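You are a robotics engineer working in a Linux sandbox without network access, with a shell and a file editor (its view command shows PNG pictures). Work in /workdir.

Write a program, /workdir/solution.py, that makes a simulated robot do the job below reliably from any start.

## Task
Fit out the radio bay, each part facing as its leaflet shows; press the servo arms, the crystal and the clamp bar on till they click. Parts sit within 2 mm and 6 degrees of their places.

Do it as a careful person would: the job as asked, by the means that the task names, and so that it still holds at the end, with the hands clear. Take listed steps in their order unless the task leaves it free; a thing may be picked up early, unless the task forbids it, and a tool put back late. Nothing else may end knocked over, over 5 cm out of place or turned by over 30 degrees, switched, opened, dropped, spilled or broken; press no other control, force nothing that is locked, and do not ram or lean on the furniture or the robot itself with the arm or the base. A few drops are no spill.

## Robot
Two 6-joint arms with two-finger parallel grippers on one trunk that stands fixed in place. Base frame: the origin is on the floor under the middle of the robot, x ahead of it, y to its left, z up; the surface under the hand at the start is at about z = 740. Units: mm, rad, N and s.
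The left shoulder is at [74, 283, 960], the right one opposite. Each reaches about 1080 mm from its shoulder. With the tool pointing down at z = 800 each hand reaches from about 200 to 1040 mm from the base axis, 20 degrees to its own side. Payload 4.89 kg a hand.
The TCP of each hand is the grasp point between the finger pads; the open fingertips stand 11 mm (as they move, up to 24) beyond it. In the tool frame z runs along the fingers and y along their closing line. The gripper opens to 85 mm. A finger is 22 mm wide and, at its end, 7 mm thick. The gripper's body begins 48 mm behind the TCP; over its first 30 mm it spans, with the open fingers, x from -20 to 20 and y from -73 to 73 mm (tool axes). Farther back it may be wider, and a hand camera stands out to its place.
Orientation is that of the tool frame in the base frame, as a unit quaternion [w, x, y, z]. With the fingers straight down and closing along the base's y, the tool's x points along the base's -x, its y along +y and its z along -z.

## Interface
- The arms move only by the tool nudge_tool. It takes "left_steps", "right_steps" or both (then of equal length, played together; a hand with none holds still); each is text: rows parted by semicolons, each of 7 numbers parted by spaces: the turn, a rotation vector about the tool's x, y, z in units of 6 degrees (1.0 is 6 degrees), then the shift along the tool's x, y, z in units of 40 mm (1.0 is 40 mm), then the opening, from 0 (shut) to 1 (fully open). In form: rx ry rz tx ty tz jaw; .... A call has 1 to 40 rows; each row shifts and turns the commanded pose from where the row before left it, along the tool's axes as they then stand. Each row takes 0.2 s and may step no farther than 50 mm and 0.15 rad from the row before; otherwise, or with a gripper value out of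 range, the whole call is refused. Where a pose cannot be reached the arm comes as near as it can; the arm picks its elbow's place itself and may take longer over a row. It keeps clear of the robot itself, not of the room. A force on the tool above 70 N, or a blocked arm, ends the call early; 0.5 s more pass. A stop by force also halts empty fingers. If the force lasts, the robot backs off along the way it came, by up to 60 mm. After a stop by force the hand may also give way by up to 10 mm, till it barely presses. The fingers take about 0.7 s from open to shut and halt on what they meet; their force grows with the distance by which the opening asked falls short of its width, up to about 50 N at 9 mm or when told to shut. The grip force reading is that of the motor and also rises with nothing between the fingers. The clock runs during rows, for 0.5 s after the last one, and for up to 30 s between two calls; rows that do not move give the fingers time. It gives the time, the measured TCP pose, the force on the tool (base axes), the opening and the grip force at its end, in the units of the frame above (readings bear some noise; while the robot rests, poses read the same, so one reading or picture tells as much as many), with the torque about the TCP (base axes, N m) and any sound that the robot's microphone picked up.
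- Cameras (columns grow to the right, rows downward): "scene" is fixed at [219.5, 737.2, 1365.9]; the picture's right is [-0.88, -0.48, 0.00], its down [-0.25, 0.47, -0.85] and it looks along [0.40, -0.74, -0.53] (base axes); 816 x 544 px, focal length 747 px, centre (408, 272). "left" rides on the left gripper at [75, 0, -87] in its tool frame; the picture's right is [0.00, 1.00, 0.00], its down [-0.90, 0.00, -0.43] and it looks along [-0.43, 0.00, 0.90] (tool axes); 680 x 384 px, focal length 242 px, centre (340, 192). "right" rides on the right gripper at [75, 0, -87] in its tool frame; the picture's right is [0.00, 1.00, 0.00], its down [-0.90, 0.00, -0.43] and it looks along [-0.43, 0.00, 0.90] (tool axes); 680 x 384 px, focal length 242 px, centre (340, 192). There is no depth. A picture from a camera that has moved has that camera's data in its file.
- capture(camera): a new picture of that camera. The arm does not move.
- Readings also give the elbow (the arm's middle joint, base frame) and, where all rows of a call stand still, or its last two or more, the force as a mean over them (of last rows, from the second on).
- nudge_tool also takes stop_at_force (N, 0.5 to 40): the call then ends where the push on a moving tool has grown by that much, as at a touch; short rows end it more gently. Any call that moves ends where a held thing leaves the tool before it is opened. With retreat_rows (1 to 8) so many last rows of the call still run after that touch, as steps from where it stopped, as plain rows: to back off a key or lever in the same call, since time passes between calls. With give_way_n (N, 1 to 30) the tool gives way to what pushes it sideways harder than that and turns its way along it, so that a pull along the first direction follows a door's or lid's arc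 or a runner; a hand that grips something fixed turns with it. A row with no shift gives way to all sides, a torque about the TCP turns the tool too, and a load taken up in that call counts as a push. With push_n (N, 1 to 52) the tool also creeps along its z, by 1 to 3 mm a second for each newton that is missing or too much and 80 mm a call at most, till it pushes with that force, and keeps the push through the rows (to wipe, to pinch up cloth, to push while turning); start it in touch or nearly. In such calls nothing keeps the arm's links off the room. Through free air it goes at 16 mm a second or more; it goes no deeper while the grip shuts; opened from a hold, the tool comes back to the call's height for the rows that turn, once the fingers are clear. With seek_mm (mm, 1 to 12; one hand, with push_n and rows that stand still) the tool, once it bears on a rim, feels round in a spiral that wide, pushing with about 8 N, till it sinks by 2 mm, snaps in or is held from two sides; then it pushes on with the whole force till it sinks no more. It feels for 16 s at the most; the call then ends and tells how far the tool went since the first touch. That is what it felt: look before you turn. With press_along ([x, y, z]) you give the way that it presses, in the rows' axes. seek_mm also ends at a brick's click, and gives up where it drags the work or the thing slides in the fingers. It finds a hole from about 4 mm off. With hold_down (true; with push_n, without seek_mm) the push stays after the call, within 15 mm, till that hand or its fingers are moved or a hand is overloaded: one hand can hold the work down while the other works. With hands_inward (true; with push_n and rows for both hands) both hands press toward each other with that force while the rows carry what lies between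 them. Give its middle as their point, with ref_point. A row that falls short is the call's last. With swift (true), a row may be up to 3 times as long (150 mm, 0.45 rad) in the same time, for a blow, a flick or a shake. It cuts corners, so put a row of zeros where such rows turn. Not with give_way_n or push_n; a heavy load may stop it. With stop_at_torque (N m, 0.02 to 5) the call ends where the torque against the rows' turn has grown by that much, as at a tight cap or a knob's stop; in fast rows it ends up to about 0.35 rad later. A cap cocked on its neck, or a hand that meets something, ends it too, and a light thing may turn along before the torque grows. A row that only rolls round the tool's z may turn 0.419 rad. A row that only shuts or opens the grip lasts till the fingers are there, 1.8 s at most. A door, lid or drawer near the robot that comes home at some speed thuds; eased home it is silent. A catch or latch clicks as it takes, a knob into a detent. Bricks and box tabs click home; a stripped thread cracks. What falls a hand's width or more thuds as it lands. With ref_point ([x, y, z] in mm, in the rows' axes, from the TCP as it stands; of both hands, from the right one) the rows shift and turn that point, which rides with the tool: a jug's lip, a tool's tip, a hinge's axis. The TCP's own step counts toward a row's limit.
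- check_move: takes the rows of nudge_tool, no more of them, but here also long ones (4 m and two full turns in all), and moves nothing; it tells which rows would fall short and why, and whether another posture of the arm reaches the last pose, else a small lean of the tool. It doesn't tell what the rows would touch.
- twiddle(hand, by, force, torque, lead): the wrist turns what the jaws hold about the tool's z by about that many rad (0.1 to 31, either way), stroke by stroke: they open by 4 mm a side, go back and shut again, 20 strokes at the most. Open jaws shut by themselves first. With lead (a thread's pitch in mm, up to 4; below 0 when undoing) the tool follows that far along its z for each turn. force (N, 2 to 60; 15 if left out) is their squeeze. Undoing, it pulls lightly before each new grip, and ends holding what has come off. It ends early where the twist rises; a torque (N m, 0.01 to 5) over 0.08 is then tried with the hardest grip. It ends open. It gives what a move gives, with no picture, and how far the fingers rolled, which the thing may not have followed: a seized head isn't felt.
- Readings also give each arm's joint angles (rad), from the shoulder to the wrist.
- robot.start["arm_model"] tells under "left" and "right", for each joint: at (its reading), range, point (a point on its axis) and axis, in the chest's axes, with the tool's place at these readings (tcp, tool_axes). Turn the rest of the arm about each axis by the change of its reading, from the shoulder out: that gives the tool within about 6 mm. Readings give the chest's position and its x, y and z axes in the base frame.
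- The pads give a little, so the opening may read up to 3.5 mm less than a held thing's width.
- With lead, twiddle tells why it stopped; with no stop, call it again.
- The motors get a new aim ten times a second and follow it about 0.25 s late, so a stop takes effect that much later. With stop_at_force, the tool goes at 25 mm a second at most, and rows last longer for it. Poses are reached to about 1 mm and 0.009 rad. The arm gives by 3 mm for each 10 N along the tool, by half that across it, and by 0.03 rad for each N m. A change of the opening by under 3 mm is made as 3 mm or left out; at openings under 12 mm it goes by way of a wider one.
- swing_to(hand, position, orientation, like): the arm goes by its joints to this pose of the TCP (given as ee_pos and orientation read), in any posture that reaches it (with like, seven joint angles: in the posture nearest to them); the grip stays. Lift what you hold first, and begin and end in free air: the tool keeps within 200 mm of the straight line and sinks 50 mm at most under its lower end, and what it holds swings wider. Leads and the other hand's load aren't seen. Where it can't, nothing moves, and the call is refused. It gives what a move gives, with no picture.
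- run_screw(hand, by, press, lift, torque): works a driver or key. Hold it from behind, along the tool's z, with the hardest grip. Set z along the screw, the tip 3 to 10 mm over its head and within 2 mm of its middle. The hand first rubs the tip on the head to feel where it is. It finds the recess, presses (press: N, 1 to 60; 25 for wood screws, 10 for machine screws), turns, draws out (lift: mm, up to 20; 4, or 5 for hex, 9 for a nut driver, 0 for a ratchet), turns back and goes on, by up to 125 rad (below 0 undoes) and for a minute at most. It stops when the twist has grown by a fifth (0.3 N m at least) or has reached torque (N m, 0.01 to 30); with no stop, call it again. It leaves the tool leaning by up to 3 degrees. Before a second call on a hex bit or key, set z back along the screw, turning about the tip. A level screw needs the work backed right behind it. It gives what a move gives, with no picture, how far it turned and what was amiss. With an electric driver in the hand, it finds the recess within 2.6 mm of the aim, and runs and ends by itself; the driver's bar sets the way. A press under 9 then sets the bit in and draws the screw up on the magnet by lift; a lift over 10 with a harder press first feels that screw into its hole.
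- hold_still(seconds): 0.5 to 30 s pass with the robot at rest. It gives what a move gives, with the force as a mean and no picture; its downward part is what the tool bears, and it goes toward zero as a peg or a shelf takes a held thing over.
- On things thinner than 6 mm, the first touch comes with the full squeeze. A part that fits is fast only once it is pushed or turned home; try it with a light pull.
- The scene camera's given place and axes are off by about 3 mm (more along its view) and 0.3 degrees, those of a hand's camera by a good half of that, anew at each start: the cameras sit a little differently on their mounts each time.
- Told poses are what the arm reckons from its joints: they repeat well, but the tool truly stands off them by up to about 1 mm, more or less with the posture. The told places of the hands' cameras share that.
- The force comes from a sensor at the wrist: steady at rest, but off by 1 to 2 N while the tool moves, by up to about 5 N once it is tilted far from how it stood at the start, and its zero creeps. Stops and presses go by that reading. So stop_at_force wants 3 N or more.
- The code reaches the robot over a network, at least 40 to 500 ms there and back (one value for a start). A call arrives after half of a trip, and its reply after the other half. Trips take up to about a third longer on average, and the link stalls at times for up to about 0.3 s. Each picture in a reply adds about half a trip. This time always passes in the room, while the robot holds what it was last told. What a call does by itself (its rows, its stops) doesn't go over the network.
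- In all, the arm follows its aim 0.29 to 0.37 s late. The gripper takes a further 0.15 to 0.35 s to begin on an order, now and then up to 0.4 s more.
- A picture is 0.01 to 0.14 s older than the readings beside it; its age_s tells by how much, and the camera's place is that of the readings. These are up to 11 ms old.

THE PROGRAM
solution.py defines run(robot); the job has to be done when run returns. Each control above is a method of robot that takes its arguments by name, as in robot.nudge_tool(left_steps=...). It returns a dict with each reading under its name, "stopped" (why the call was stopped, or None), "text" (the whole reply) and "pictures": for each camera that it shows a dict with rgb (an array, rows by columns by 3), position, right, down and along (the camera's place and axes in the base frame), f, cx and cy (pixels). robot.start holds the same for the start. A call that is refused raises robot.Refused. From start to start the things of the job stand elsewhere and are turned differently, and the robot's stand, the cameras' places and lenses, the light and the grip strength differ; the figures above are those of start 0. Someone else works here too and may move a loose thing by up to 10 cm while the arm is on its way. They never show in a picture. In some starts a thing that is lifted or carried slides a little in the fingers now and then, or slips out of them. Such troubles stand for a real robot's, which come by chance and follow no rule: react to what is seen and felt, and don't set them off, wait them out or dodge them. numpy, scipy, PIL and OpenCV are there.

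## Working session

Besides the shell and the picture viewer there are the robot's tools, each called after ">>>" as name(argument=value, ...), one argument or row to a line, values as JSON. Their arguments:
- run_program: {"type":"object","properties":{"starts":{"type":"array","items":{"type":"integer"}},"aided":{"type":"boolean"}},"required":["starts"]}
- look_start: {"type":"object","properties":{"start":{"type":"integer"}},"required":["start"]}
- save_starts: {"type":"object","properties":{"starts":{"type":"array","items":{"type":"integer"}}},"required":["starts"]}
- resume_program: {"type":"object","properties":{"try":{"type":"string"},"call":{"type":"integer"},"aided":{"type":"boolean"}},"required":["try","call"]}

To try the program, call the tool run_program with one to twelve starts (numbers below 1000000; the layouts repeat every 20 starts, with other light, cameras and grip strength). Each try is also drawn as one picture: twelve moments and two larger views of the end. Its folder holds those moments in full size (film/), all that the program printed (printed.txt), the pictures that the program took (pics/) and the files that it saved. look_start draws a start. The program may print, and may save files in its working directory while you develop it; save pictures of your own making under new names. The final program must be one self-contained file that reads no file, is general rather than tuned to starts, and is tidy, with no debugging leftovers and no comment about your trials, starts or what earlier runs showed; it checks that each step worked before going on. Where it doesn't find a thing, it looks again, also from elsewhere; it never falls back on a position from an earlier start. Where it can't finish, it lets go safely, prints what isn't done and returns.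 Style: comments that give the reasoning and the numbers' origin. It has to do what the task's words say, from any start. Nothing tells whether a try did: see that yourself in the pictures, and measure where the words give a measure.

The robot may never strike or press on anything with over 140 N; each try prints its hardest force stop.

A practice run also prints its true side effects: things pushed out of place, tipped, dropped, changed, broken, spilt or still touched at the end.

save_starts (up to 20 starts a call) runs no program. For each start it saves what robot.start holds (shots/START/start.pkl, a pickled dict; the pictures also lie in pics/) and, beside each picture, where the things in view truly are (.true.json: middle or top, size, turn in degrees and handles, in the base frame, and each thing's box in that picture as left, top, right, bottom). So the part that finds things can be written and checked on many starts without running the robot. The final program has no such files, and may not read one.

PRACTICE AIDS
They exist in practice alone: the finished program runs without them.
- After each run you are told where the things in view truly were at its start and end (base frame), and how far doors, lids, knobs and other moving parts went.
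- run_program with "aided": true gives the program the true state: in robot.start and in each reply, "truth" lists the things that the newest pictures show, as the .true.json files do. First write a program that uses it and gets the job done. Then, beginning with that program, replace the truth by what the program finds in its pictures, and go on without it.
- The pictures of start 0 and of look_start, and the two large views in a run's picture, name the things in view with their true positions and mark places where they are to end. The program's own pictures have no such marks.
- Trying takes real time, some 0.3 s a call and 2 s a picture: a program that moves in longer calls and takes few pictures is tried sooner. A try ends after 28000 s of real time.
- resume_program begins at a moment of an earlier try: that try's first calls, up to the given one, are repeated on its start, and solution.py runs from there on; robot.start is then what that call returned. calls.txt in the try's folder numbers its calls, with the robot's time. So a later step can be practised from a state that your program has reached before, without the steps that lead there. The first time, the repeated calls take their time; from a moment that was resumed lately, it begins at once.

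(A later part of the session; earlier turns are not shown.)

```bash
cd /workdir && cat src/40_hand.py src/50_planning.py
```

```text
# ------------------------------------------------------------------------------------------------
# One arm with its hand and camera
# ------------------------------------------------------------------------------------------------

OPEN = 85.0


class Mishap(Exception):
    """A step went otherwise than planned; the job goes on after a fresh look."""


def between(a, b, step=40.0, angle=8.0):
    """Poses on the straight way from a (left out) to b. The defaults are safely inside a row's
    limits of 50 mm and 0.15 rad."""
    six = twist(inv(a) @ b)
    count = int(max(np.linalg.norm(six[:3]) / step, np.linalg.norm(six[3:]) / angle)) + 1
    return [a @ from_twist(six * (k + 1) / count) for k in range(count)]


class Hand:
    def __init__(self, robot, side):
        self.robot, self.side = robot, side
        self.sign = 1 if side == "left" else -1
        self.mount, self.white = MOUNT, None
        self.snaps = 0  # clicks heard so far
        self.read(robot.start)
        self.aim, self.jaw = self.pose, OPEN  # what the hand was last told; rows count from there
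        self.rests = 1  # how many readings the aim has been checked against
        model = robot.start["arm_model"][side]
        self.turning = [i for i, axis in enumerate(model["axis"]) if any(axis)]
        self.at, self.range, points, self.axes = (np.array(model[key])[self.turning]
                                                  for key in ("at", "range", "point", "axis"))
        self.points = points + robot.start["chest position"]  # the chest's axes are the base's
        self.home = self.pose

    def read(self, reply):
        self.reply = reply
        self.pose = shift(*reply[self.side + "_ee_pos"])
        self.pose[:3, :3] = Rotation.from_quat(np.roll(reply[self.side + "_orientation"], -1)).as_matrix()
        self.gap = reply[self.side + "_finger_gap"]
        self.force = np.array(reply[self.side + "_wrist_force"])
        self.snaps += "snap" in str(reply.get("heard"))

    def chain(self, joints):
        """The tool's pose at these joint angles, and each joint's point and axis."""
        pose, points, axes = np.eye(4), [], []
        turns = Rotation.from_rotvec(self.axes * (joints - self.at)[:, None]).as_matrix()
        for point, axis, rotation in zip(self.points, self.axes, turns):
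            points.append(apply(pose, point))
            axes.append(pose[:3, :3] @ axis)
            link = shift(*(point - rotation @ point))
            link[:3, :3] = rotation
            pose = pose @ link
        return pose @ self.home, np.array(points), np.array(axes)

    def solve(self, goal, margin=0.02):
        """Joint angles for a pose in the posture of the start (elbow up, wrist down), or None.
        margin (rad) is kept from the joints' ends and from the stretched arm."""
        joints = self.at.copy()
        for _ in range(30):
            pose, points, axes = self.chain(joints)
            miss = np.r_[goal[:3, 3] - pose[:3, 3], np.radians(rotvec(goal @ inv(pose)))]
            if np.linalg.norm(miss * [1, 1, 1, 200, 200, 200]) < 0.5:
                joints[5] = np.radians(wrap(np.degrees(joints[5])))
                inside = (joints > self.range[:, 0] + margin) & (joints < self.range[:, 1] - margin)
                return joints if inside.all() and joints[2] > 0.1 + 2 * margin and np.sin(joints[4]) > 0.3 else None
            jacobian = np.vstack([np.cross(axes, pose[:3, 3] - points).T, axes.T])
            step = np.linalg.lstsq(jacobian, miss, rcond=None)[0]
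            joints += step / max(1.0, np.abs(step[:5]).max() / 0.4)
        return None

    def limb(self, tool, joints):
        """Balls (x, y, z, radius) that enclose forearm and wrist."""
        line = [*self.chain(joints)[1][2:5], apply(tool, [0, 0, -242])]
        return np.array([[*(a + k * (b - a)), 62] for a, b in zip(line, line[1:]) for k in (0.25, 0.5, 0.75, 1)])

    def follow(self, poses, settle=0, **options):
        """Plays poses as rows, then stands still for some rows. Tells whether all were played."""
        rows = []
        for pose in list(poses) + [None] * settle:
            six = np.zeros(6) if pose is None else twist(inv(self.aim) @ pose)
            rows.append(" ".join("%.5f" % v for v in (*six[3:] / 6, *six[:3] / 40, self.jaw / OPEN)))
            self.aim = self.aim @ from_twist(six)
        for k in range(0, len(rows), 40):
            self.read(self.robot.nudge_tool(**{self.side + "_steps": ";".join(rows[k:k + 40])}, **options))
            if self.reply["stopped"] or "push_n" in options or "give_way_n" in options:
                self.aim, self.rests = self.pose, 0
            if self.reply["stopped"]:
                return False
        return True

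    def go(self, poses, **options):
        """A move through free air. Each reading at rest strays by about 0.3 mm from the aim, so
        after a touch has left the aim in doubt, it is drawn to the running mean of the readings."""
        if not self.follow(poses, 2, **options):
            raise Mishap("the %s hand was stopped: %s" % (self.side, self.reply["stopped"]))
        off = twist(inv(self.aim) @ self.pose)
        self.rests = 1 if np.linalg.norm(off[:3]) > 2 else min(self.rests + 1, 4)
        self.aim = self.aim @ from_twist(off / self.rests)

    def move(self, goal, step=40.0, **options):
        self.go(between(self.aim, goal, step), **options)

    def lower(self, goal, force, **options):
        """Goes toward a pose till it meets that force. Tells whether it did."""
        return not self.follow(between(self.aim, goal, 3.0), stop_at_force=force, **options)

    def push(self, force, **options):
        """Presses straight down."""
        self.follow([], 4, push_n=force, press_along=[float(-v) for v in self.aim[2, :3]], **options)
        if not self.reply["stopped"]:  # the aim stays sunk by what arm and pads give: 0.47 mm a newton
            self.aim = shift(z=-0.47 * max(self.force[2], 0)) @ self.pose

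    def grip(self, gap):
        """Sets the opening; a row that does nothing else lasts till the fingers are there."""
        self.jaw = min(gap, OPEN)
        self.follow([], 1)

    def look(self):
        picture = self.robot.capture(camera=self.side)["pictures"][self.side]
        if self.white is None:  # the exposure stays the same, and the first view is mostly table
            self.white = table_colour(picture["rgb"])
        # The camera's axes are told more finely than the tool's, its place less well than the TCP.
        tool = camera_pose(picture) @ inv(MOUNT)
        tool[:3, 3] = self.pose[:3, 3]
        return View(picture, tool @ self.mount, self.white, tool, self.gap)

    def calibrate(self, views):
        """The camera sits a millimetre or two off its told place; the pads in its views show how."""
        fixed = [copy(view) for view in views]
        for view in fixed:
            view.pose, view.fingers = MOUNT, (view.fingers[0], np.eye(4))
        pads, _ = fit(fixed, fixed[0].fingers[0], np.eye(4), [1.5, 1.5, 1.5, 0, 0, 0])
        self.mount = inv(pads) @ MOUNT
        for view in views:
            view.pose = view.tool @ self.mount


# ------------------------------------------------------------------------------------------------
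# Planning: which hand takes a part how, and where it goes
# ------------------------------------------------------------------------------------------------

CRUISE = TABLE + 95  # all that stands within the work is lower: the posts are 83 mm high
UP = np.array([0.0, 0.0, 1.0])

# Balls (x, y, z, radius; tool frame) round the gripper's body, its camera and the box at its back.
BODY = np.array([(0, 0, z, 46) for z in range(-100, -240, -30)]
                + [(80, 0, -98, 26), (55, 0, -105, 24), (-40, 0, -92, 22), (-40, 0, -120, 22)], float)


@lru_cache(None)
def finger_balls(gap):
    """Points along the edges of the fingers, as balls whose radius is the room to leave."""
    solids = gripper(gap).solids[:-1]
    return np.vstack([np.insert(s.edges[::2 if s.paint == BLACK else 5, :3], 3, 0.9 if s.paint == BLACK else 2, axis=1)
                      for s in solids])


def moved(pose, balls):
    return np.column_stack([apply(pose, balls[:, :3]), balls[:, 3]])


def is_clear(balls, things):
    """Whether balls keep off the table and the things."""
    if (balls[:, 2] - balls[:, 3]).min() < TABLE:
        return False
    for shape, pose in things:
        points, radii = apply(inv(pose), balls[:, :3]), balls[:, 3]
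        near = ((points > shape.low - radii[:, None]) & (points < shape.high + radii[:, None])).all(1)
        if near.any() and (shape.distance(points[near]) < radii[near]).any():
            return False
    return True


def lowest(tool, gap, load=None):
    """The height of the hand's lowest point; load is the held shape and its pose in the tool."""
    balls = moved(tool, np.vstack([finger_balls(round(gap)), BODY]))
    heights = balls[:, 2] - balls[:, 3]
    return min(heights.min(), apply(tool @ load[1], load[0].corners)[:, 2].min()) if load else heights.min()


def raised(tool, gap, load=None):
    return shift(z=max(0.0, CRUISE - lowest(tool, gap, load))) @ tool


def backed(tool, gap):
    """The tool drawn back along its axis till it is above everything."""
    return tool @ shift(z=max(0.0, CRUISE - lowest(tool, gap)) / tool[2, 2])


def can_stand(hand, tool, gap, things, margin=0.15):
    """Whether an arm reaches this pose and the way to it with its body clear of the things."""
    for pose in (tool, raised(tool, gap), backed(tool, gap)):
        joints = hand.solve(pose, margin) if is_clear(moved(pose, BODY), things) else None
        if joints is None or not is_clear(hand.limb(pose, joints), things):
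            return False
    return True


def upward(pose):
    """The part's own axis, with its sign, that points most nearly up."""
    axis = np.abs(pose[2, :3]).argmax()
    return np.eye(3)[axis] * np.sign(pose[2, axis])


def levelled(pose):
    """The least turn of a pose that lays it flat."""
    top = pose[:3, :3] @ upward(pose)
    return turn(*Rotation.align_vectors([UP], [top])[0].as_rotvec(degrees=True)) @ pose


def best_grasp(shape, hold, top, tilt, settings):
    """The tool's pose on a part, coming from its side top, tilted about the pinch, and the opening
    to come with. The fingers must be clear in all settings (pose of the part, things round it).
    Of the shifts that allow this, the one that puts most of the pads on the part is taken."""
    pinch = np.eye(3)[hold.axis]
    base = np.eye(4)
    base[:3, :3] = np.column_stack([np.cross(top, pinch), pinch, -top])
    base = shift(*hold.centre) @ base @ turn(y=tilt)
    tips = fingertip(hold.width)
    base = base @ shift(z=min(10, np.abs(base[:3, 2]) @ hold.half) - tips)
    face = apply(inv(base), hold.face)
    shifts = [(np.mean((np.abs(face[:, 0] - x) < PAD_WIDTH / 2 + 0.2) & (face[:, 2] < tips + z + 0.01))
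               - 0.004 * np.hypot(x, z), x, z) for x in range(-12, 13, 2) for z in np.arange(0, -18, -1.0)]
    for cover, x, z in sorted(shifts, reverse=True):
        grasp = base @ shift(x, 0, z)
        if cover < 0.2:
            return None
        for gap in (hold.width + 12, hold.width + 7):
            if all(is_clear(moved(pose @ grasp, finger_balls(round(width))), things + extra)
                   for pose, things in settings for width, extra in ((hold.width, []), (gap, [(shape, pose)]))):
                return grasp, gap
    return None


@dataclass
class Move:
    hand: Hand
    hold: Hold
    grasp: np.ndarray  # the tool in the part's frame
    gap: float  # the opening on the way in and out
    goal: np.ndarray  # where the part goes: on the table, or for a final move, from its seat
    final: bool = False


class Planner:
    """Plans the next move of one part, given all other things."""

    def __init__(self, hands, kind, seat, things):
        self.hands, self.kind, self.seat, self.things = hands, kind, seat, things

    def plan(self, pose):
        return self.fitting(pose) or self.turning(pose) or self.shifting(pose)

    def takers(self, pose, grasp, gap, toward):
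        """The hands and rolls that can take this grasp, the hand on that side first."""
        for hand in sorted(self.hands, key=lambda hand: -hand.sign * toward):
            for rolled in (grasp, grasp @ turn(z=180)):
                if can_stand(hand, pose @ rolled, gap, self.things):
                    yield hand, rolled

    def fitting(self, pose):
        """Straight into its place, with the hand as upright as can be."""
        hold = self.kind.holds[0]
        for tilt in (0, -12, 12, -24, 24) if upward(pose)[2] > 0 else ():
            moves = []
            for yaw in self.kind.yaws:
                seat = self.seat @ turn(z=yaw)
                found = best_grasp(self.kind.shape, hold, UP, tilt, [(pose, self.things), (seat, self.things)])
                for hand, grasp in self.takers(pose, *found, pose[1, 3] + 2 * seat[1, 3]) if found else ():
                    if can_stand(hand, seat @ grasp, found[1], self.things):
                        moves.append(Move(hand, hold, grasp, found[1], turn(z=yaw), True))
            if moves:  # with the camera on the robot's side, it sees more of the bay
                return min(moves, key=lambda m: (m.hand is not moves[0].hand, (self.seat @ m.goal @ m.grasp)[0, 0] > 0))
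        return None

    def turning(self, pose):
        """A quarter turn toward upright: the hand leans one way to take the part and the other
        way to set it down."""
        shape, top = self.kind.shape, upward(pose)
        for hold in self.kind.holds[::-1] if top[2] <= 0 else ():
            pinch = np.eye(3)[hold.axis]
            for sense in (1, -1):
                new_top = sense * np.cross(top, pinch)
                if new_top[2] <= top[2]:
                    continue
                rest = turn(*Rotation.align_vectors([UP], [new_top])[0].as_rotvec(degrees=True))
                for tilt in (45, 52, 38):
                    trial = laid(shape, rest, np.r_[0, 0, TABLE], 0)
                    found = best_grasp(shape, hold, top, -sense * tilt, [(pose, self.things), (trial, [])])
                    for hand, grasp in self.takers(pose, *found, pose[1, 3]) if found else ():
                        for goal in self.landings(hand, pose, rest, grasp, found[1]):
                            return Move(hand, hold, grasp, found[1], goal)
        return None

    def shifting(self, pose):
        """As it lies, to a free spot from where it can go on."""
        shape, top = self.kind.shape, upward(pose)
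        rest = levelled(pose)
        for tilt in (0, -20, 20, -40, 40):
            for hold in self.kind.holds:
                found = None if top[hold.axis] else best_grasp(
                    shape, hold, top, tilt, [(pose, self.things), (laid(shape, rest, np.r_[0, 0, TABLE], 0), [])])
                for hand, grasp in self.takers(pose, *found, pose[1, 3]) if found else ():
                    for goal in islice(self.landings(hand, pose, rest, grasp, found[1]), 16):
                        if self.fitting(goal) or self.turning(goal):
                            return Move(hand, hold, grasp, found[1], goal)
        return None

    def landings(self, hand, pose, rest, grasp, gap):
        """Poses on free table where this hand can set the part down, the easiest first."""
        was = heading((pose @ grasp)[:3, 1])
        for spot in self.spots(pose):
            goals = [laid(self.kind.shape, rest, spot, yaw) for yaw in range(0, 360, 45)]
            for goal in sorted(goals, key=lambda goal: abs(wrap(heading((goal @ grasp)[:3, 1]) - was))):
                fingers = moved(goal @ grasp, finger_balls(round(gap)))
                if is_clear(fingers, self.things) and can_stand(hand, goal @ grasp, gap, self.things):
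                    yield goal

    def spots(self, pose):
        """Roomy spots in the middle of the table, which both arms reach."""
        grid = np.array([(x, y, TABLE) for x in range(380, 701, 20) for y in range(-240, 281, 20)], float)
        room = np.min([shape.distance(apply(inv(at), grid + 3 * UP)) for shape, at in self.things], axis=0)
        merit = np.minimum(room, 110) - 0.08 * np.linalg.norm(grid - pose[:3, 3], axis=1) - 0.08 * np.abs(grid[:, 1])
        merit[room < self.kind.shape.radius + 20] = -np.inf
        for _ in range(6):
            if merit.max() > -np.inf:
                spot = grid[merit.argmax()]
                merit[np.linalg.norm(grid - spot, axis=1) < 90] = -np.inf
                yield spot
```

```bash
cd /workdir && cat src/60_job.py dev/tail.py dev/build.sh
```

```text
# ------------------------------------------------------------------------------------------------
# The job
# ------------------------------------------------------------------------------------------------

# Where each hand looks from: x, y to its own side, z, lean toward the leaflet, yaw. The first
# three see the whole table and stay high enough over a leaflet that isn't found yet; the others
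# look from elsewhere, and closer, for what is still missing.
STATIONS = [(470, 205, 985, 0, 0), (730, 205, 985, 0, 0), (560, 150, 1000, 35, 0)]
MORE_STATIONS = [(340, 300, 930, 0, 0), (560, 330, 930, 0, -40), (800, 300, 930, 0, -70), (780, 40, 960, 0, 0),
                 (600, 0, 930, 0, 40), (400, 40, 930, 0, 0)]
ATTEMPTS = 8  # for each place
SEATED = 2.6  # a part lower than this over its seat is past the rim; an unclicked one rests 1.3 mm high


@dataclass(eq=False)
class Part:
    kind: Kind
    pose: np.ndarray


class Job:
    def __init__(self, robot):
        self.hands = [Hand(robot, "left"), Hand(robot, "right")]
        self.places = leaflet_steps()
        self.bay = self.leaflet = None
        self.fixtures, self.fences, self.loose = [], [(TRUNK, np.eye(4))], []
        self.hand = None  # the one at work; the other is parked
        self.part = self.move = self.held = None  # what it carries, by which plan, and its pose in the tool

    # ---- What is known

    def things(self, but=None):
        things = self.fixtures + [(p.kind.shape, p.pose) for p in self.loose if p is not but]
        if self.bay is not None:
            things += [(p.kind.shape, self.bay @ p.found) for p in self.places if p.found is not None and p is not but]
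            things += [(BAY, self.bay)] if but is not BAY else []
        return things

    def seat(self, place):
        return self.bay @ (place.host.found @ place.seat if place.host else place.seat)

    def load(self):
        return (self.part.kind.shape, self.held) if self.part else None

    def planner(self, part, place):
        return Planner(self.hands, part.kind, self.seat(place), self.things(part) + self.fences)

    # ---- Getting about

    def use(self, hand):
        """Parks the other arm, high up at its own side."""
        for other in self.hands:
            park = shift(450, 450 * other.sign, 1050) @ DOWN
            if other is not hand and apart(other.aim, park)[0] > 20:
                self.travel(other, park)
        self.hand = hand

    def route(self, hand, poses):
        """Straight legs through these poses, above everything. The hand turns as its joints would,
        so that the wrist never runs into the end of its range."""
        path, gap = [], max(hand.jaw, hand.gap)
        for a, b in zip(poses, poses[1:]):
            first, last = hand.solve(a, -0.02), hand.solve(b)
            if first is None or last is None:
                return None
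            count = int(max(apart(a, b)[0] / 40, np.degrees(np.abs(last - first).max()) / 7)) + 1
            for share in np.arange(1, count) / count:
                pose = hand.chain(first + share * (last - first))[0]
                pose[:3, 3] = a[:3, 3] + share * (b[:3, 3] - a[:3, 3])
                path.append(raised(pose, gap, self.load()))
            path.append(b)
        for pose in path:
            joints = hand.solve(pose, -0.02)
            if joints is None or not is_clear(np.vstack([moved(pose, np.vstack([finger_balls(round(gap)), BODY])),
                                                         hand.limb(pose, joints)]), self.things(self.part) + self.fences):
                return None
        return path

    def travel(self, hand, goal):
        """Up, and over to a pose that is above everything; round the leaflet if it is in the way."""
        start = raised(hand.aim, max(hand.jaw, hand.gap), self.load())
        for limit in (np.inf, 700, 600, 500):
            corners = [shift(x=limit - pose[0, 3]) @ pose for pose in (start, goal) if pose[0, 3] > limit]
            path = self.route(hand, [start, *corners, goal])
            if path:
                path = [hand.aim, start, *path]
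                return hand.go([pose for a, b in zip(path, path[1:]) if max(apart(a, b)) > 0.01 for pose in between(a, b, 48)])
        raise Mishap("no clear way for the %s hand" % hand.side)

    # ---- Looking

    def survey(self, stations):
        """Looks over the table with both hands and finds everything anew."""
        views = []
        for hand in sorted(self.hands, key=lambda hand: hand is not self.hand):
            self.use(hand)
            hand.jaw, own = OPEN, []
            for x, y, z, lean, yaw in stations:
                station = shift(x, 35 + y * hand.sign, z) @ turn(z=yaw * hand.sign) @ turn(y=-lean) @ DOWN
                if can_stand(hand, station, OPEN, self.things() + self.fences):
                    self.travel(hand, station)
                    own.append(hand.look())
            if hand.mount is MOUNT:
                hand.calibrate(own)
            views += own
        self.leaflet = find_leaflet([view for view in views if view.pose[0, 3] > 430])
        self.fixtures, self.loose, self.bay = [(LEAFLET, self.leaflet)], [], None
        self.bay = next(iter(find(views, bay_kind, 1, self.things())), None)
        if self.bay is None:
            raise Mishap("the bay isn't found")
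        for pose in find(views, tray_kind, 1, self.things()):
            self.fixtures.append((TRAY, pose))
            self.fences[1:] = [(BEYOND_TRAY, shift(*pose[:3, 3]))]
        for pose in find(views, board_kind, 1, self.things()):
            self.read_board(views, pose)
        for kind in (bar, servo, receiver, pack, crystal, arm):
            count = sum(p.kind is kind and p.found is None for p in self.places) - sum(p.kind is kind for p in self.loose)
            self.loose += [Part(kind, pose) for pose in find(views, kind, count, self.things())]

    def read_board(self, views, pose):
        """The board looks the same end for end; the arms on its pegs and the bar tell how it lies."""
        homes = [(arm, shift(x, 0, 19.9)) for x in PEG_XS] + [(bar, shift(BLOCK_X, 0, 18.1))]
        trials = []
        for board in (pose, pose @ turn(z=180)):
            things = self.things() + [(BOARD, board)]
            found = [(kind, *track(views, kind.shape, board @ home, things, 4, 4)) for kind, home in homes]
            trials.append(((board, found), sum(mark for _, _, mark in found)))
        board, found = best(trials)[0]
        self.fixtures.append((BOARD, board))
        self.loose += [Part(kind, at) for kind, at, mark in found if mark > 0.2]

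    def sight_part(self, part, views):
        """Corrects a loose part's pose by close views. Tells whether it is about where it was."""
        shape, things, was = part.kind.shape, self.things(part), part.pose
        pose, mark = track(views, shape, was, things)
        turned = track(views, shape, spun(shape, pose, 180), things)
        trials = [(pose, mark), (turned[0], turned[1] - 0.05)]
        if best(trials)[1] < SURE:
            other = locate(views, part.kind, middle(shape, was)[:2], things)
            trials += [(other[0], other[1] - 0.15), propped(views, shape, pose, things)]
        part.pose, mark = best(trials)
        note("sight", part.kind.name, [t[1] for t in trials], twist(inv(was) @ part.pose))
        if mark < LIKELY:
            raise Mishap("the %s isn't where it was" % part.kind.name)
        distance, angle = apart(was, part.pose)
        return distance < 8 and angle < 12

    def sight_bay(self, view):
        """Corrects the bay's pose by a view. Tells how far it was off."""
        was = self.bay
        flat = shift(*was[:2, 3], TABLE) @ turn(z=heading(was[:3, 0]))
        load = [(self.part.kind.shape, view.tool @ self.held)] if self.part else []
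        trials = []
        for guess in (flat, search([view], BAY, [flat], [110, 110, 0, 0, 0, 25], rounds=6)[0]):
            if not trials or max(apart(guess, flat)) > 4:
                self.bay = guess
                trials.append(track([view], BAY, guess, self.things(BAY) + load, 4, 2))
        self.bay, mark = best(trials)
        if mark < LIKELY:
            self.bay = was
            raise Mishap("the bay isn't where it was")
        # Its height and tilt are left a little free too: they take up the arm's own error.
        self.bay, share = fit([view], BAY, self.bay, [2, 2, 2, 0.3, 0.3, 1], self.things(BAY) + load, (4, 2.5, 2, 2))
        note("bay", [t[1] for t in trials], share, twist(inv(was) @ self.bay))
        return np.linalg.norm(apply(self.bay, BAY.corners) - apply(was, BAY.corners), axis=1).max()

    def sight_held(self, view):
        """Corrects the pose of the part in the fingers. They fix it along their closing line, but
        it may have slid between them."""
        self.check_grip()
        shape, pose, things = self.part.kind.shape, view.tool @ self.held, self.things(self.part)
        yaw = 2.0 if self.part.kind is arm else 0.4  # only the arm's hub is round
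        firm, _ = fit([view], shape, pose, [1.0, 0.4, 0.3, 0.4, 1.2, yaw], things, (4, 2.5, 2, 2), view.tool)
        slid, _ = search([view], shape, [pose], [8, 0, 10, 0, 20, 0], view.tool)
        slid, _ = fit([view], shape, slid, [2, 0.4, 3, 0.4, 5, yaw], things, (4, 2.5, 2, 2), view.tool)
        marks = [quality([view], shape, firm, things), quality([view], shape, slid, things)]
        note("held", marks, twist(inv(view.tool) @ firm) [:3] - self.held[:3, 3], rotvec(inv(view.tool) @ firm @ inv(self.held)), twist(inv(view.tool) @ slid) [:3] - self.held[:3, 3], rotvec(inv(view.tool) @ slid @ inv(self.held)))
        self.held = inv(view.tool) @ (slid if marks[1] > marks[0] + 0.1 else firm)

    def sight_place(self, place, view):
        """Measures the part in a place. Gives its pose and whether it sits as it should."""
        shape, things = place.kind.shape, self.things(place)
        pose, _ = fit([view], shape, self.bay @ place.found, [1, 1, 1, 1, 1, 4], things, (5, 3, 2, 2))
        mark = quality([view], shape, pose, things)
        off = min((twist(inv(self.seat(place) @ turn(z=yaw)) @ pose) for yaw in place.kind.yaws), key=lambda six: abs(six[5]))
        note("place", place.kind.name, mark, off)
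        return pose, mark > LIKELY and np.linalg.norm(off[:3]) < 2.5 and np.linalg.norm(off[3:]) < 5

    # ---- Handling

    def check_grip(self):
        if not -3.5 < self.hand.gap - self.move.hold.width < 1.5:
            raise Mishap("the %s isn't in the fingers as it should be" % self.part.kind.name)

    def take(self, part, place):
        """Looks at a part from above everything and again from close by, since it may have been
        moved meanwhile, and lifts it."""
        for _ in range(4):
            move = self.planner(part, place).plan(part.pose)
            if move is None:
                raise Mishap("there is no way to take the %s" % part.kind.name)
            hand = move.hand
            note("plan", part.kind.name, hand.side, move.final, move.gap, part.pose[:3, 3], (part.pose @ move.grasp)[:3, 2], move.goal[:3, 3])
            self.use(hand)
            hand.jaw = move.gap
            self.travel(hand, backed(part.pose @ move.grasp, move.gap))
            views = [hand.look()]
            if self.sight_part(part, views):
                hand.move(part.pose @ move.grasp @ shift(z=-35), stop_at_force=8)
                if self.sight_part(part, views + [hand.look()]):
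                    break
        else:
            raise Mishap("the %s doesn't stay put" % part.kind.name)
        tool = part.pose @ move.grasp
        hand.go(between(hand.aim, tool @ shift(z=-28)) + [tool], stop_at_force=6)
        hand.grip(0)
        self.part, self.move, self.held = part, move, inv(hand.pose) @ part.pose
        self.held[1, 3] = inv(move.grasp)[1, 3]  # the fingers have centred it
        self.sight_held(hand.look())
        hand.move(shift(z=15) @ hand.aim, step=8)
        self.check_grip()

    def let_go(self):
        hand = self.hand
        hand.grip(self.move.gap - 2)
        self.part = None
        hand.move(backed(hand.pose @ shift(z=-30), self.move.gap))

    def set_down(self, goal):
        hand, part = self.hand, self.part
        self.travel(hand, raised(goal @ inv(self.held), hand.gap, self.load()))
        hand.move(shift(z=14) @ goal @ inv(self.held), stop_at_force=6)
        self.sight_held(hand.look())
        hand.move(shift(z=4) @ goal @ inv(self.held), stop_at_force=6)
        hand.lower(shift(z=-5) @ goal @ inv(self.held), 4)
        part.pose = goal
        self.let_go()

    def tool_over(self, place, height):
        return shift(z=height) @ self.seat(place) @ self.move.goal @ inv(self.held)

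    def height(self, place):
        return (self.hand.pose @ self.held)[2, 3] - self.seat(place)[2, 3]

    def hover(self, place):
        """Brings the part just over the rim of its place. Part and bay are measured in the same
        picture, so the errors of camera and arm cancel."""
        hand = self.hand
        for _ in range(4):
            self.travel(hand, raised(self.tool_over(place, place.kind.entry + 6), hand.gap, self.load()))
            view = hand.look()
            self.sight_held(view)
            if self.sight_bay(view) < 12:
                hand.move(self.tool_over(place, place.kind.entry + 6), stop_at_force=6)
                view = hand.look()
                self.sight_held(view)
                if self.sight_bay(view) < 5:
                    return hand.move(self.tool_over(place, place.kind.entry + 3), stop_at_force=6)
        raise Mishap("the bay doesn't stay put")

    def insert(self, place):
        """Lowers the part into its place, giving way to the chamfers; on the rim it feels round."""
        hand = self.hand
        for _ in range(3):
            self.hover(place)
            hand.lower(self.tool_over(place, -2), 10, give_way_n=2)
            self.check_grip()
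            note("lowered", self.height(place), hand.force)
            if self.height(place) > SEATED:
                hand.push(10, seek_mm=4)
                self.check_grip()
                note("sought", self.height(place), hand.reply["stopped"])
            if self.height(place) < SEATED:
                return
            hand.move(shift(z=place.kind.entry + 6 - self.height(place)) @ hand.pose)
        raise Mishap("the %s doesn't go in" % place.kind.name)

    def press(self, forces, snaps):
        """Presses harder and harder till a click is heard."""
        for force in forces:
            if self.hand.snaps == snaps:
                self.hand.push(force)
                note("pushed", force, self.hand.force, self.hand.pose[2, 3], self.hand.snaps > snaps)

    def install(self, place):
        hand, part, kind, snaps = self.hand, self.part, place.kind, self.hand.snaps
        self.insert(place)
        if kind.clicks:  # held, it can't turn or tip; beyond some 25 N it would slide in the pads
            self.press((12, 17, 22), snaps)
        upright = self.tool_over(place, 0)
        self.loose.remove(part)
        place.found = inv(self.bay) @ self.seat(place) @ self.move.goal
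        self.let_go()
        if kind.clicks and hand.snaps == snaps:  # the shut fingertips can press with the full force
            hand.grip(0)
            tips = shift(*apply(self.seat(place), [0, 0, kind.shape.high[2]]) - upright[:3, 3]) @ upright @ shift(z=-fingertip(0))
            hand.move(shift(z=6) @ tips, stop_at_force=6)
            hand.lower(shift(z=-3) @ tips, 5)
            self.press((20, 30, 40, 52), snaps)
            hand.move(backed(hand.pose @ shift(z=-30), 0))
        hand.grip(60)
        view = hand.look()
        self.sight_bay(view)
        pose, good = self.sight_place(place, view)
        if good and (hand.snaps > snaps or not kind.clicks):
            place.found = inv(self.bay) @ pose
        else:
            place.found = None
            raise Mishap("the %s isn't home" % kind.name)

    def fill(self, place):
        """Moves a part, by way of the table if it has to be turned or handed over, into a place."""
        parts = [part for part in self.loose if part.kind is place.kind]
        if not parts:
            raise Mishap("no %s is found" % place.kind.name)
        moves = [self.planner(part, place).plan(part.pose) for part in parts]
        part = max(zip(parts, moves), key=lambda pair: (pair[1] is not None, bool(pair[1] and pair[1].final)))[0]
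        for _ in range(6):
            self.take(part, place)
            if self.move.final:
                return self.install(place)
            self.set_down(self.move.goal)
        raise Mishap("the %s can't be brought upright" % place.kind.name)

    def recover(self, place):
        """Frees the hand after a mishap: what it still holds goes down on free table."""
        hand = self.hand
        if self.part and hand.gap > 3:
            try:
                pose = hand.pose @ self.held
                for goal in self.planner(self.part, place).landings(hand, pose, levelled(pose), inv(self.held), self.move.gap):
                    return self.set_down(goal)
            except Mishap as mishap:
                print(mishap)
        self.part = None
        hand.follow(between(hand.aim, backed(hand.pose @ shift(z=-20), hand.jaw)), 2)

    def work(self):
        fresh = False
        for place in self.places:
            for attempt in range(ATTEMPTS):
                try:
                    if not fresh:
                        self.survey(STATIONS + (MORE_STATIONS if attempt > 1 else []))
                        note("survey", [(p.kind.name, p.pose[:3, 3].round().tolist(), upward(p.pose).tolist()) for p in self.loose])
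                        fresh = True
                    self.fill(place)
                    break
                except Mishap as mishap:
                    print("%s: %s" % (place.kind.name, mishap))
                    self.recover(place)
                    fresh = False
            else:
                return


def run(robot):
    job = Job(robot)
    job.work()
    job.use(None)
    missing = [place.kind.name for place in job.places if place.found is None]
    print("Not done: " + ", ".join(missing) if missing else "The radio bay is fitted out.")


# ---- development only
import pickle, time
np.set_printoptions(precision=2, suppress=True, linewidth=220)
CLOCK = [0.0, 0]; NOTES = []
def note(*a):
    def f(x):
        if isinstance(x, (float, np.floating)): return "%.2f" % x
        if isinstance(x, (list, tuple)): return "[" + " ".join(f(v) for v in x) + "]"
        return str(x)
    NOTES.append(" ".join(["#%d %.0fs" % (CLOCK[1], CLOCK[0])] + [f(x) for x in a]))
_print = print
def print(*a):
    note("PRINT", *a); _print(*[str(x)[:110] for x in a])
class Recorder:
    def __init__(s, robot): s.robot, s.start, s.log, s.Refused = robot, robot.start, [], robot.Refused
    def __getattr__(s, name):
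        def call(**kw):
            r = getattr(s.robot, name)(**kw)
            CLOCK[0] = r.get("t", CLOCK[0])
            q = dict(r)
            if q.get("pictures"): q["pictures"] = {k: dict(p, rgb=cv2.imencode(".png", p["rgb"])[1]) for k, p in q["pictures"].items()}
            s.log.append((name, kw, q)); CLOCK[1] = len(s.log) - 1
            if r.get("heard"): note("HEARD", r["heard"])
            return r
        return call
_run = run
def run(robot):
    rec = Recorder(robot)
    try: _run(rec)
    finally:
        pickle.dump((robot.start, rec.log), open("log.pkl", "wb")); open("notes.txt", "w").write("\n".join(NOTES) + "\n")
#!/bin/bash
# usage: build.sh tail.py [tail2.py]  -> solution.py = src/* + tails
cd /workdir; cat src/[0-9]*.py "$@" > solution.py; python -m py_compile solution.py && wc -l solution.py
```

```bash
cd /workdir && cat dev/lib.py dev/show.py dev/pics.py dev/both.sh dev/t11.py dev/t13.py; du -sh runs; df -h /workdir | tail -1; ls runs/012_start202 | head -20
```

```text
import sys,pickle,glob,json,time; sys.path.insert(0,'/workdir/dev')
for _f in sorted(glob.glob('/workdir/src/[0-9]*.py')): exec(compile(open(_f).read(),_f,'exec'))
from mont import mont
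np.set_printoptions(precision=2,suppress=True,linewidth=170)
class FakeRobot:
    def __init__(s,k): s.start=pickle.load(open('/workdir/shots/%d/start.pkl'%k,'rb'))
def wire(im,v,shape,T,scale,col=(0,255,0)):
    px=v.project(apply(T,shape.edges[:,:3]))
    for p in px: cv2.circle(im,tuple(((p+.5)*scale).astype(int)),1,col,-1)
SURV=sorted(glob.glob('/workdir/runs/009_*')+glob.glob('/workdir/runs/010_*'))
def bgr(rgb): return np.ascontiguousarray(rgb[:,:,::-1])
def mkview(side,o,c,white=None,mount=MOUNT):
    pic=c['pictures'][side]
    tool=camera_pose(pic)@inv(MOUNT); tool[:3,3]=o[side+'_ee_pos']
    v=View(pic,tool@mount,table_colour(pic['rgb']) if white is None else white,tool,o[side+'_finger_gap']); v.rgb=pic['rgb']; v.truth=c.get('truth')
    return v
NAMES={'radio bay':BAY,'standard servo':SERVO,'radio receiver':RECEIVER,'receiver pack':PACK,'servo arm':ARM,'receiver crystal':CRYSTAL,'clamp bar':BAR,'small parts board':BOARD}
def true_pose(t):
    c=t['centre']; n=t['name']
    if n=='receiver crystal' and t['tilt']>45:
        return shift(*c[:2],c[2]+.5)@turn(z=t['yaw'])@turn(y=-t['tilt'])@shift(z=-11.5)
    z={'servo arm':759.9,'clamp bar':758.1}.get(n,740) if t['foot_top_z'][0]<765 else t['foot_top_z'][0]
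    return shift(c[0],c[1],z)@turn(z=t['yaw'])
def true_things(truth): return [(t['name'],NAMES[t['name']],true_pose(t)) for t in truth if t['name'] in NAMES]
def overlay(v,things,scale=5,pad=12,edges=True,box_=None,reach=2,others=[]):
    im=cv2.resize(np.ascontiguousarray(v.rgb[:,:,::-1]),None,fx=scale,fy=scale,interpolation=cv2.INTER_CUBIC)
    allp=[]
    for i,(sh,T) in enumerate(things):
        pts,ww_,px,n,a,b=outline(v,sh,T,things[:i]+things[i+1:]+others); allp.append(px)
        if not len(px): continue
        m,w=find_edges(v,px,n,a,b,reach)
        for p,q,ww in zip(px,px+m[:,None]*n,w):
            cv2.circle(im,tuple(((p+.5)*scale).astype(int)),1,(0,255,0),-1)
            if edges and ww>.3: cv2.circle(im,tuple(((q+.5)*scale).astype(int)),1,(255,0,255),-1)
    allp=np.vstack(allp)
    if box_ is None:
        if not len(allp): return im[:10,:10]
        lo=np.maximum(allp.min(0)-pad,0); hi=allp.max(0)+pad
    else: lo,hi=np.array(box_[:2]),np.array(box_[2:])
    lo=(lo*scale).astype(int); hi=(hi*scale).astype(int)
    return im[lo[1]:hi[1],lo[0]:hi[0]]
TN={'bay':'radio bay','board':'small parts board','tray':'green scrap tray','servo':'standard servo','receiver':'radio receiver','pack':'receiver pack','crystal':'receiver crystal','arm':'servo arm','bar':'clamp bar'}
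def load_survey(tag,calib=True):
    d=[x for x in SURV if x[-3:]==tag][0]
    st,log=pickle.load(open(d+'/log.pkl','rb'))
    white={s:table_colour(c['pictures'][s]['rgb']) for n,s,o,c in log if n=='A'}
    mount={}
    for n,s,o,c in log:
        if n=='A':
            v=mkview(s,o,c,white[s]); pose,sh=fit([v],v.fingers[0],v.tool,[1.5,1.5,1.5,.01,.01,.01]); mount[s]=inv(pose)@v.pose if calib else MOUNT
            load_survey.cal[s]=(twist(inv(v.tool)@pose)[:3],sh)
    V=[mkview(s,o,c,white[s],mount[s]) for n,s,o,c in log]
    TR=list({(t['name'],tuple(t['centre'])):t for t in st['truth']+[t for l in log[:6] for t in l[3]['truth']]}.values())
    return V,TR,log
load_survey.cal={}
class Run:
    def __init__(s,tag):
        s.dir=sorted(glob.glob('/workdir/runs/*%s'%tag))[-1]
        s.start,s.log=pickle.load(open(s.dir+'/log.pkl','rb')); s.notes=open(s.dir+'/notes.txt').read().split('\n'); s.cal={}
    def reading(s,i):
        while s.log[i][0]=='capture': i-=1
        return s.log[i][2]
    def pic(s,i):
        side=s.log[i][1]['camera']; p=dict(s.log[i][2]['pictures'][side]); p['rgb']=cv2.imdecode(p['rgb'],1); return side,p
    def raw(s,i,white=None,mount=MOUNT):
        side,p=s.pic(i); return mkview(side,s.reading(i),dict(pictures={side:p},truth=s.log[i][2].get('truth')),white,mount)
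    def view(s,i):
        side=s.log[i][1]['camera']
        if side not in s.cal:
            ids=[k for k,l in enumerate(s.log) if l[0]=='capture' and l[1]['camera']==side][:3]
            w=s.raw(ids[0]).white; h=Hand.__new__(Hand); h.calibrate([s.raw(k,w) for k in ids]); s.cal[side]=(w,h.mount)
        return s.raw(i,*s.cal[side])
    def tool(s,i,side):
        h=Hand.__new__(Hand); h.side=side; h.snaps=0; h.read(s.reading(i)); return h
    def show(s,a,b,name=None):
        for i in range(a,min(b,len(s.log))):
            n,kw,r=s.log[i]
            if n=='capture':
                side=kw['camera']; h=s.tool(i,side); out='%d look %s'%(i,side[0])
                ts=[t for t in r.get('truth') or [] if (name or 'zzz') in t['name']]
                if ts:
                    t=min(ts,key=lambda t:np.linalg.norm(t['centre']-h.pose[:3,3])); out+=' true %s yaw %s tilt %s intool %s'%(t['centre'],t['yaw'],t['tilt'],apply(inv(h.pose),t['centre']))
            else:
                side='left' if 'left_steps' in kw else 'right'; h=s.tool(i,side)
                out='%d %s rows %d %s -> %s F %s gap %.1f %s'%(i,side[0],len(kw[side+'_steps'].split(';')),{k[:8]:v for k,v in kw.items() if 'steps' not in k and k!='press_along'},h.pose[:3,3],h.force,h.gap,(r['stopped'] or '')[14:110])
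            print(out)
            for l in s.notes:
                if l.startswith('#%d '%i): print('      ',l[:170])
    def crop(s,i,box=(230,110,450,330),scale=2):
        im=bgr(s.pic(i)[1]['rgb'])[box[1]:box[3],box[0]:box[2]]; im=cv2.resize(im,None,fx=scale,fy=scale,interpolation=cv2.INTER_CUBIC)
        cv2.putText(im,str(i),(3,14),0,.5,(0,255,0),1); return im
exec(open('/workdir/dev/lib.py').read())
r=Run(sys.argv[1]); r.show(int(sys.argv[2]),int(sys.argv[3]),sys.argv[4] if len(sys.argv)>4 else None)
exec(open('/workdir/dev/lib.py').read())
ims=[]; full=False
for a in sys.argv[1:]:
    if a=='full': full=True
    elif a.startswith('s'): r=Run(a)
    else: ims.append(r.crop(int(a),(0,0,680,384),1) if full else r.crop(int(a),(255,130,425,300),2))
mont(ims,'dev/m1.png',2 if full else 4)
#!/bin/bash
export OMP_NUM_THREADS=1 OPENBLAS_NUM_THREADS=1
cd /workdir
python $1 100 101 102 103 rt4 105 106 107 108 109 > /tmp/a.txt 2>&1 & python $1 110 111 112 113 114 115 116 117 118 119 > /tmp/b.txt 2>&1; wait; cat /tmp/a.txt /tmp/b.txt
exec(open('/workdir/dev/lib.py').read())
TN={'bay':'radio bay','board':'small parts board','tray':'green scrap tray','servo':'standard servo','receiver':'radio receiver','pack':'receiver pack','crystal':'receiver crystal','arm':'servo arm','bar':'clamp bar'}
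def mid(kind,p): return middle(kind.shape,p)
for d in sys.argv[1:]:
    V,TR,log=load_survey(d); V=V[:6]
    things=[(LEAFLET,find_leaflet([V[1],V[3],V[4],V[5]]))]
    out=d[-3:]; t00=time.time()
    for name in ('bay','board','tray','bar','arm','servo','receiver','pack','crystal'):
        kind=KINDS[name]; t0=time.time()
        tr=[true_pose(t) for t in TR if t['name']==TN[name]]
        if name in('bar','arm'):
            ps=[]
            for x,z in ([(BLOCK_X,18.1)] if name=='bar' else [(x,19.9) for x in PEG_XS]):
                ps.append(max([track(V,kind.shape,board@turn(z=a)@shift(x,0,z),things,4,4) for a in (0,180)],key=lambda t:t[1])[0])
        else: ps=find(V,kind,3 if name=='servo' else 1,things)
        if name=='board': board=ps[0]
        out+=' |%s'%name
        if len(ps)<len(tr): out+=' MISSING'
        for p in ps:
            T=min(tr,key=lambda T:np.linalg.norm(mid(kind,T)-mid(kind,p))); e=np.linalg.norm(mid(kind,T)-mid(kind,p)); a=apart(T,p)[1]
            if name in('tray','bar','arm','pack','crystal'): a=min(a,apart(T@turn(z=180),p)[1])
            out+=' %.2f'%quality(best_views(V,mid(kind,p)),kind.shape,p,things)+('' if e<3 and a<5 else '(%.0f,%.0f)'%(e,a))
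        things+=[(kind.shape,p) for p in ps]
    print(out,'%.0fs'%(time.time()-t00),flush=True)
exec(open('/workdir/dev/lib.py').read())
KIND={'standard servo':servo,'radio receiver':receiver,'receiver pack':pack,'receiver crystal':crystal,'servo arm':arm,'clamp bar':bar}
for tag in sys.argv[1:]:
    V,TR,log=load_survey(tag); r=FakeRobot(0); hands=[Hand(r,'left'),Hand(r,'right')]
    fix=[]
    for t in TR:
        if t['name']=='leaflet': fix.append((LEAFLET,shift(*t['centre'][:2],TABLE)@turn(z=t['yaw']+90)@shift(x=-99)))
        if t['name']=='green scrap tray': fix.append((TRAY,true_pose(t)))
        if t['name']=='small parts board': fix.append((BOARD,true_pose(t)))
        if t['name']=='radio bay': bay=true_pose(t); fix.append((BAY,bay))
    fix.append((Shape([box((-100,170),600,(0,1100),VEIL)]),np.eye(4)))
    loose=[[KIND[t['name']],true_pose(t)] for t in TR if t['name'] in KIND]
    out=tag; t0=time.time()
    for pl in leaflet_steps():
        seat=bay@(pl.host.seat@pl.seat if pl.host else pl.seat)
        part=[p for p in loose if p[0] is pl.kind][0]; loose=[p for p in loose if p is not part]
        out+=' |'+pl.kind.name[-3:]
        for k in range(5):
            m=Planner(hands,pl.kind,seat,fix+[(k.shape,p) for k,p in loose]).plan(part[1])
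            if m is None: out+=' NONE'; break
            tool=part[1]@m.grasp; tilt=np.degrees(np.arccos(min(1,-tool[2,2])))
            tip=apply(m.grasp,[0,0,fingertip(m.hold.width)])
            out+=' %s%s'%(m.hand.side[0],'%.0f'%tilt if tilt>1 else '')
            if m.gap<m.hold.width+10: out+='n'
            if m.final:
                if (seat@m.goal@m.grasp)[0,0]>.5: out+='*'
                if np.abs(tip-m.hold.centre+[0,0,m.hold.half[2]]).max()>.1: out+=str(tip)
                break
            out+='>(%d,%d)'%tuple(m.goal[:2,3]); part[1]=m.goal
            if tag=='102': print(tip)
        fix.append((pl.kind.shape,seat))
    print(out,'%.1fs'%(time.time()-t0),flush=True)
1.8G	runs
/dev/vda        252G  3.3G   78G   4% /
calls.txt
film
film.png
log.pkl
notes.txt
pics
printed.txt
solution.py
```

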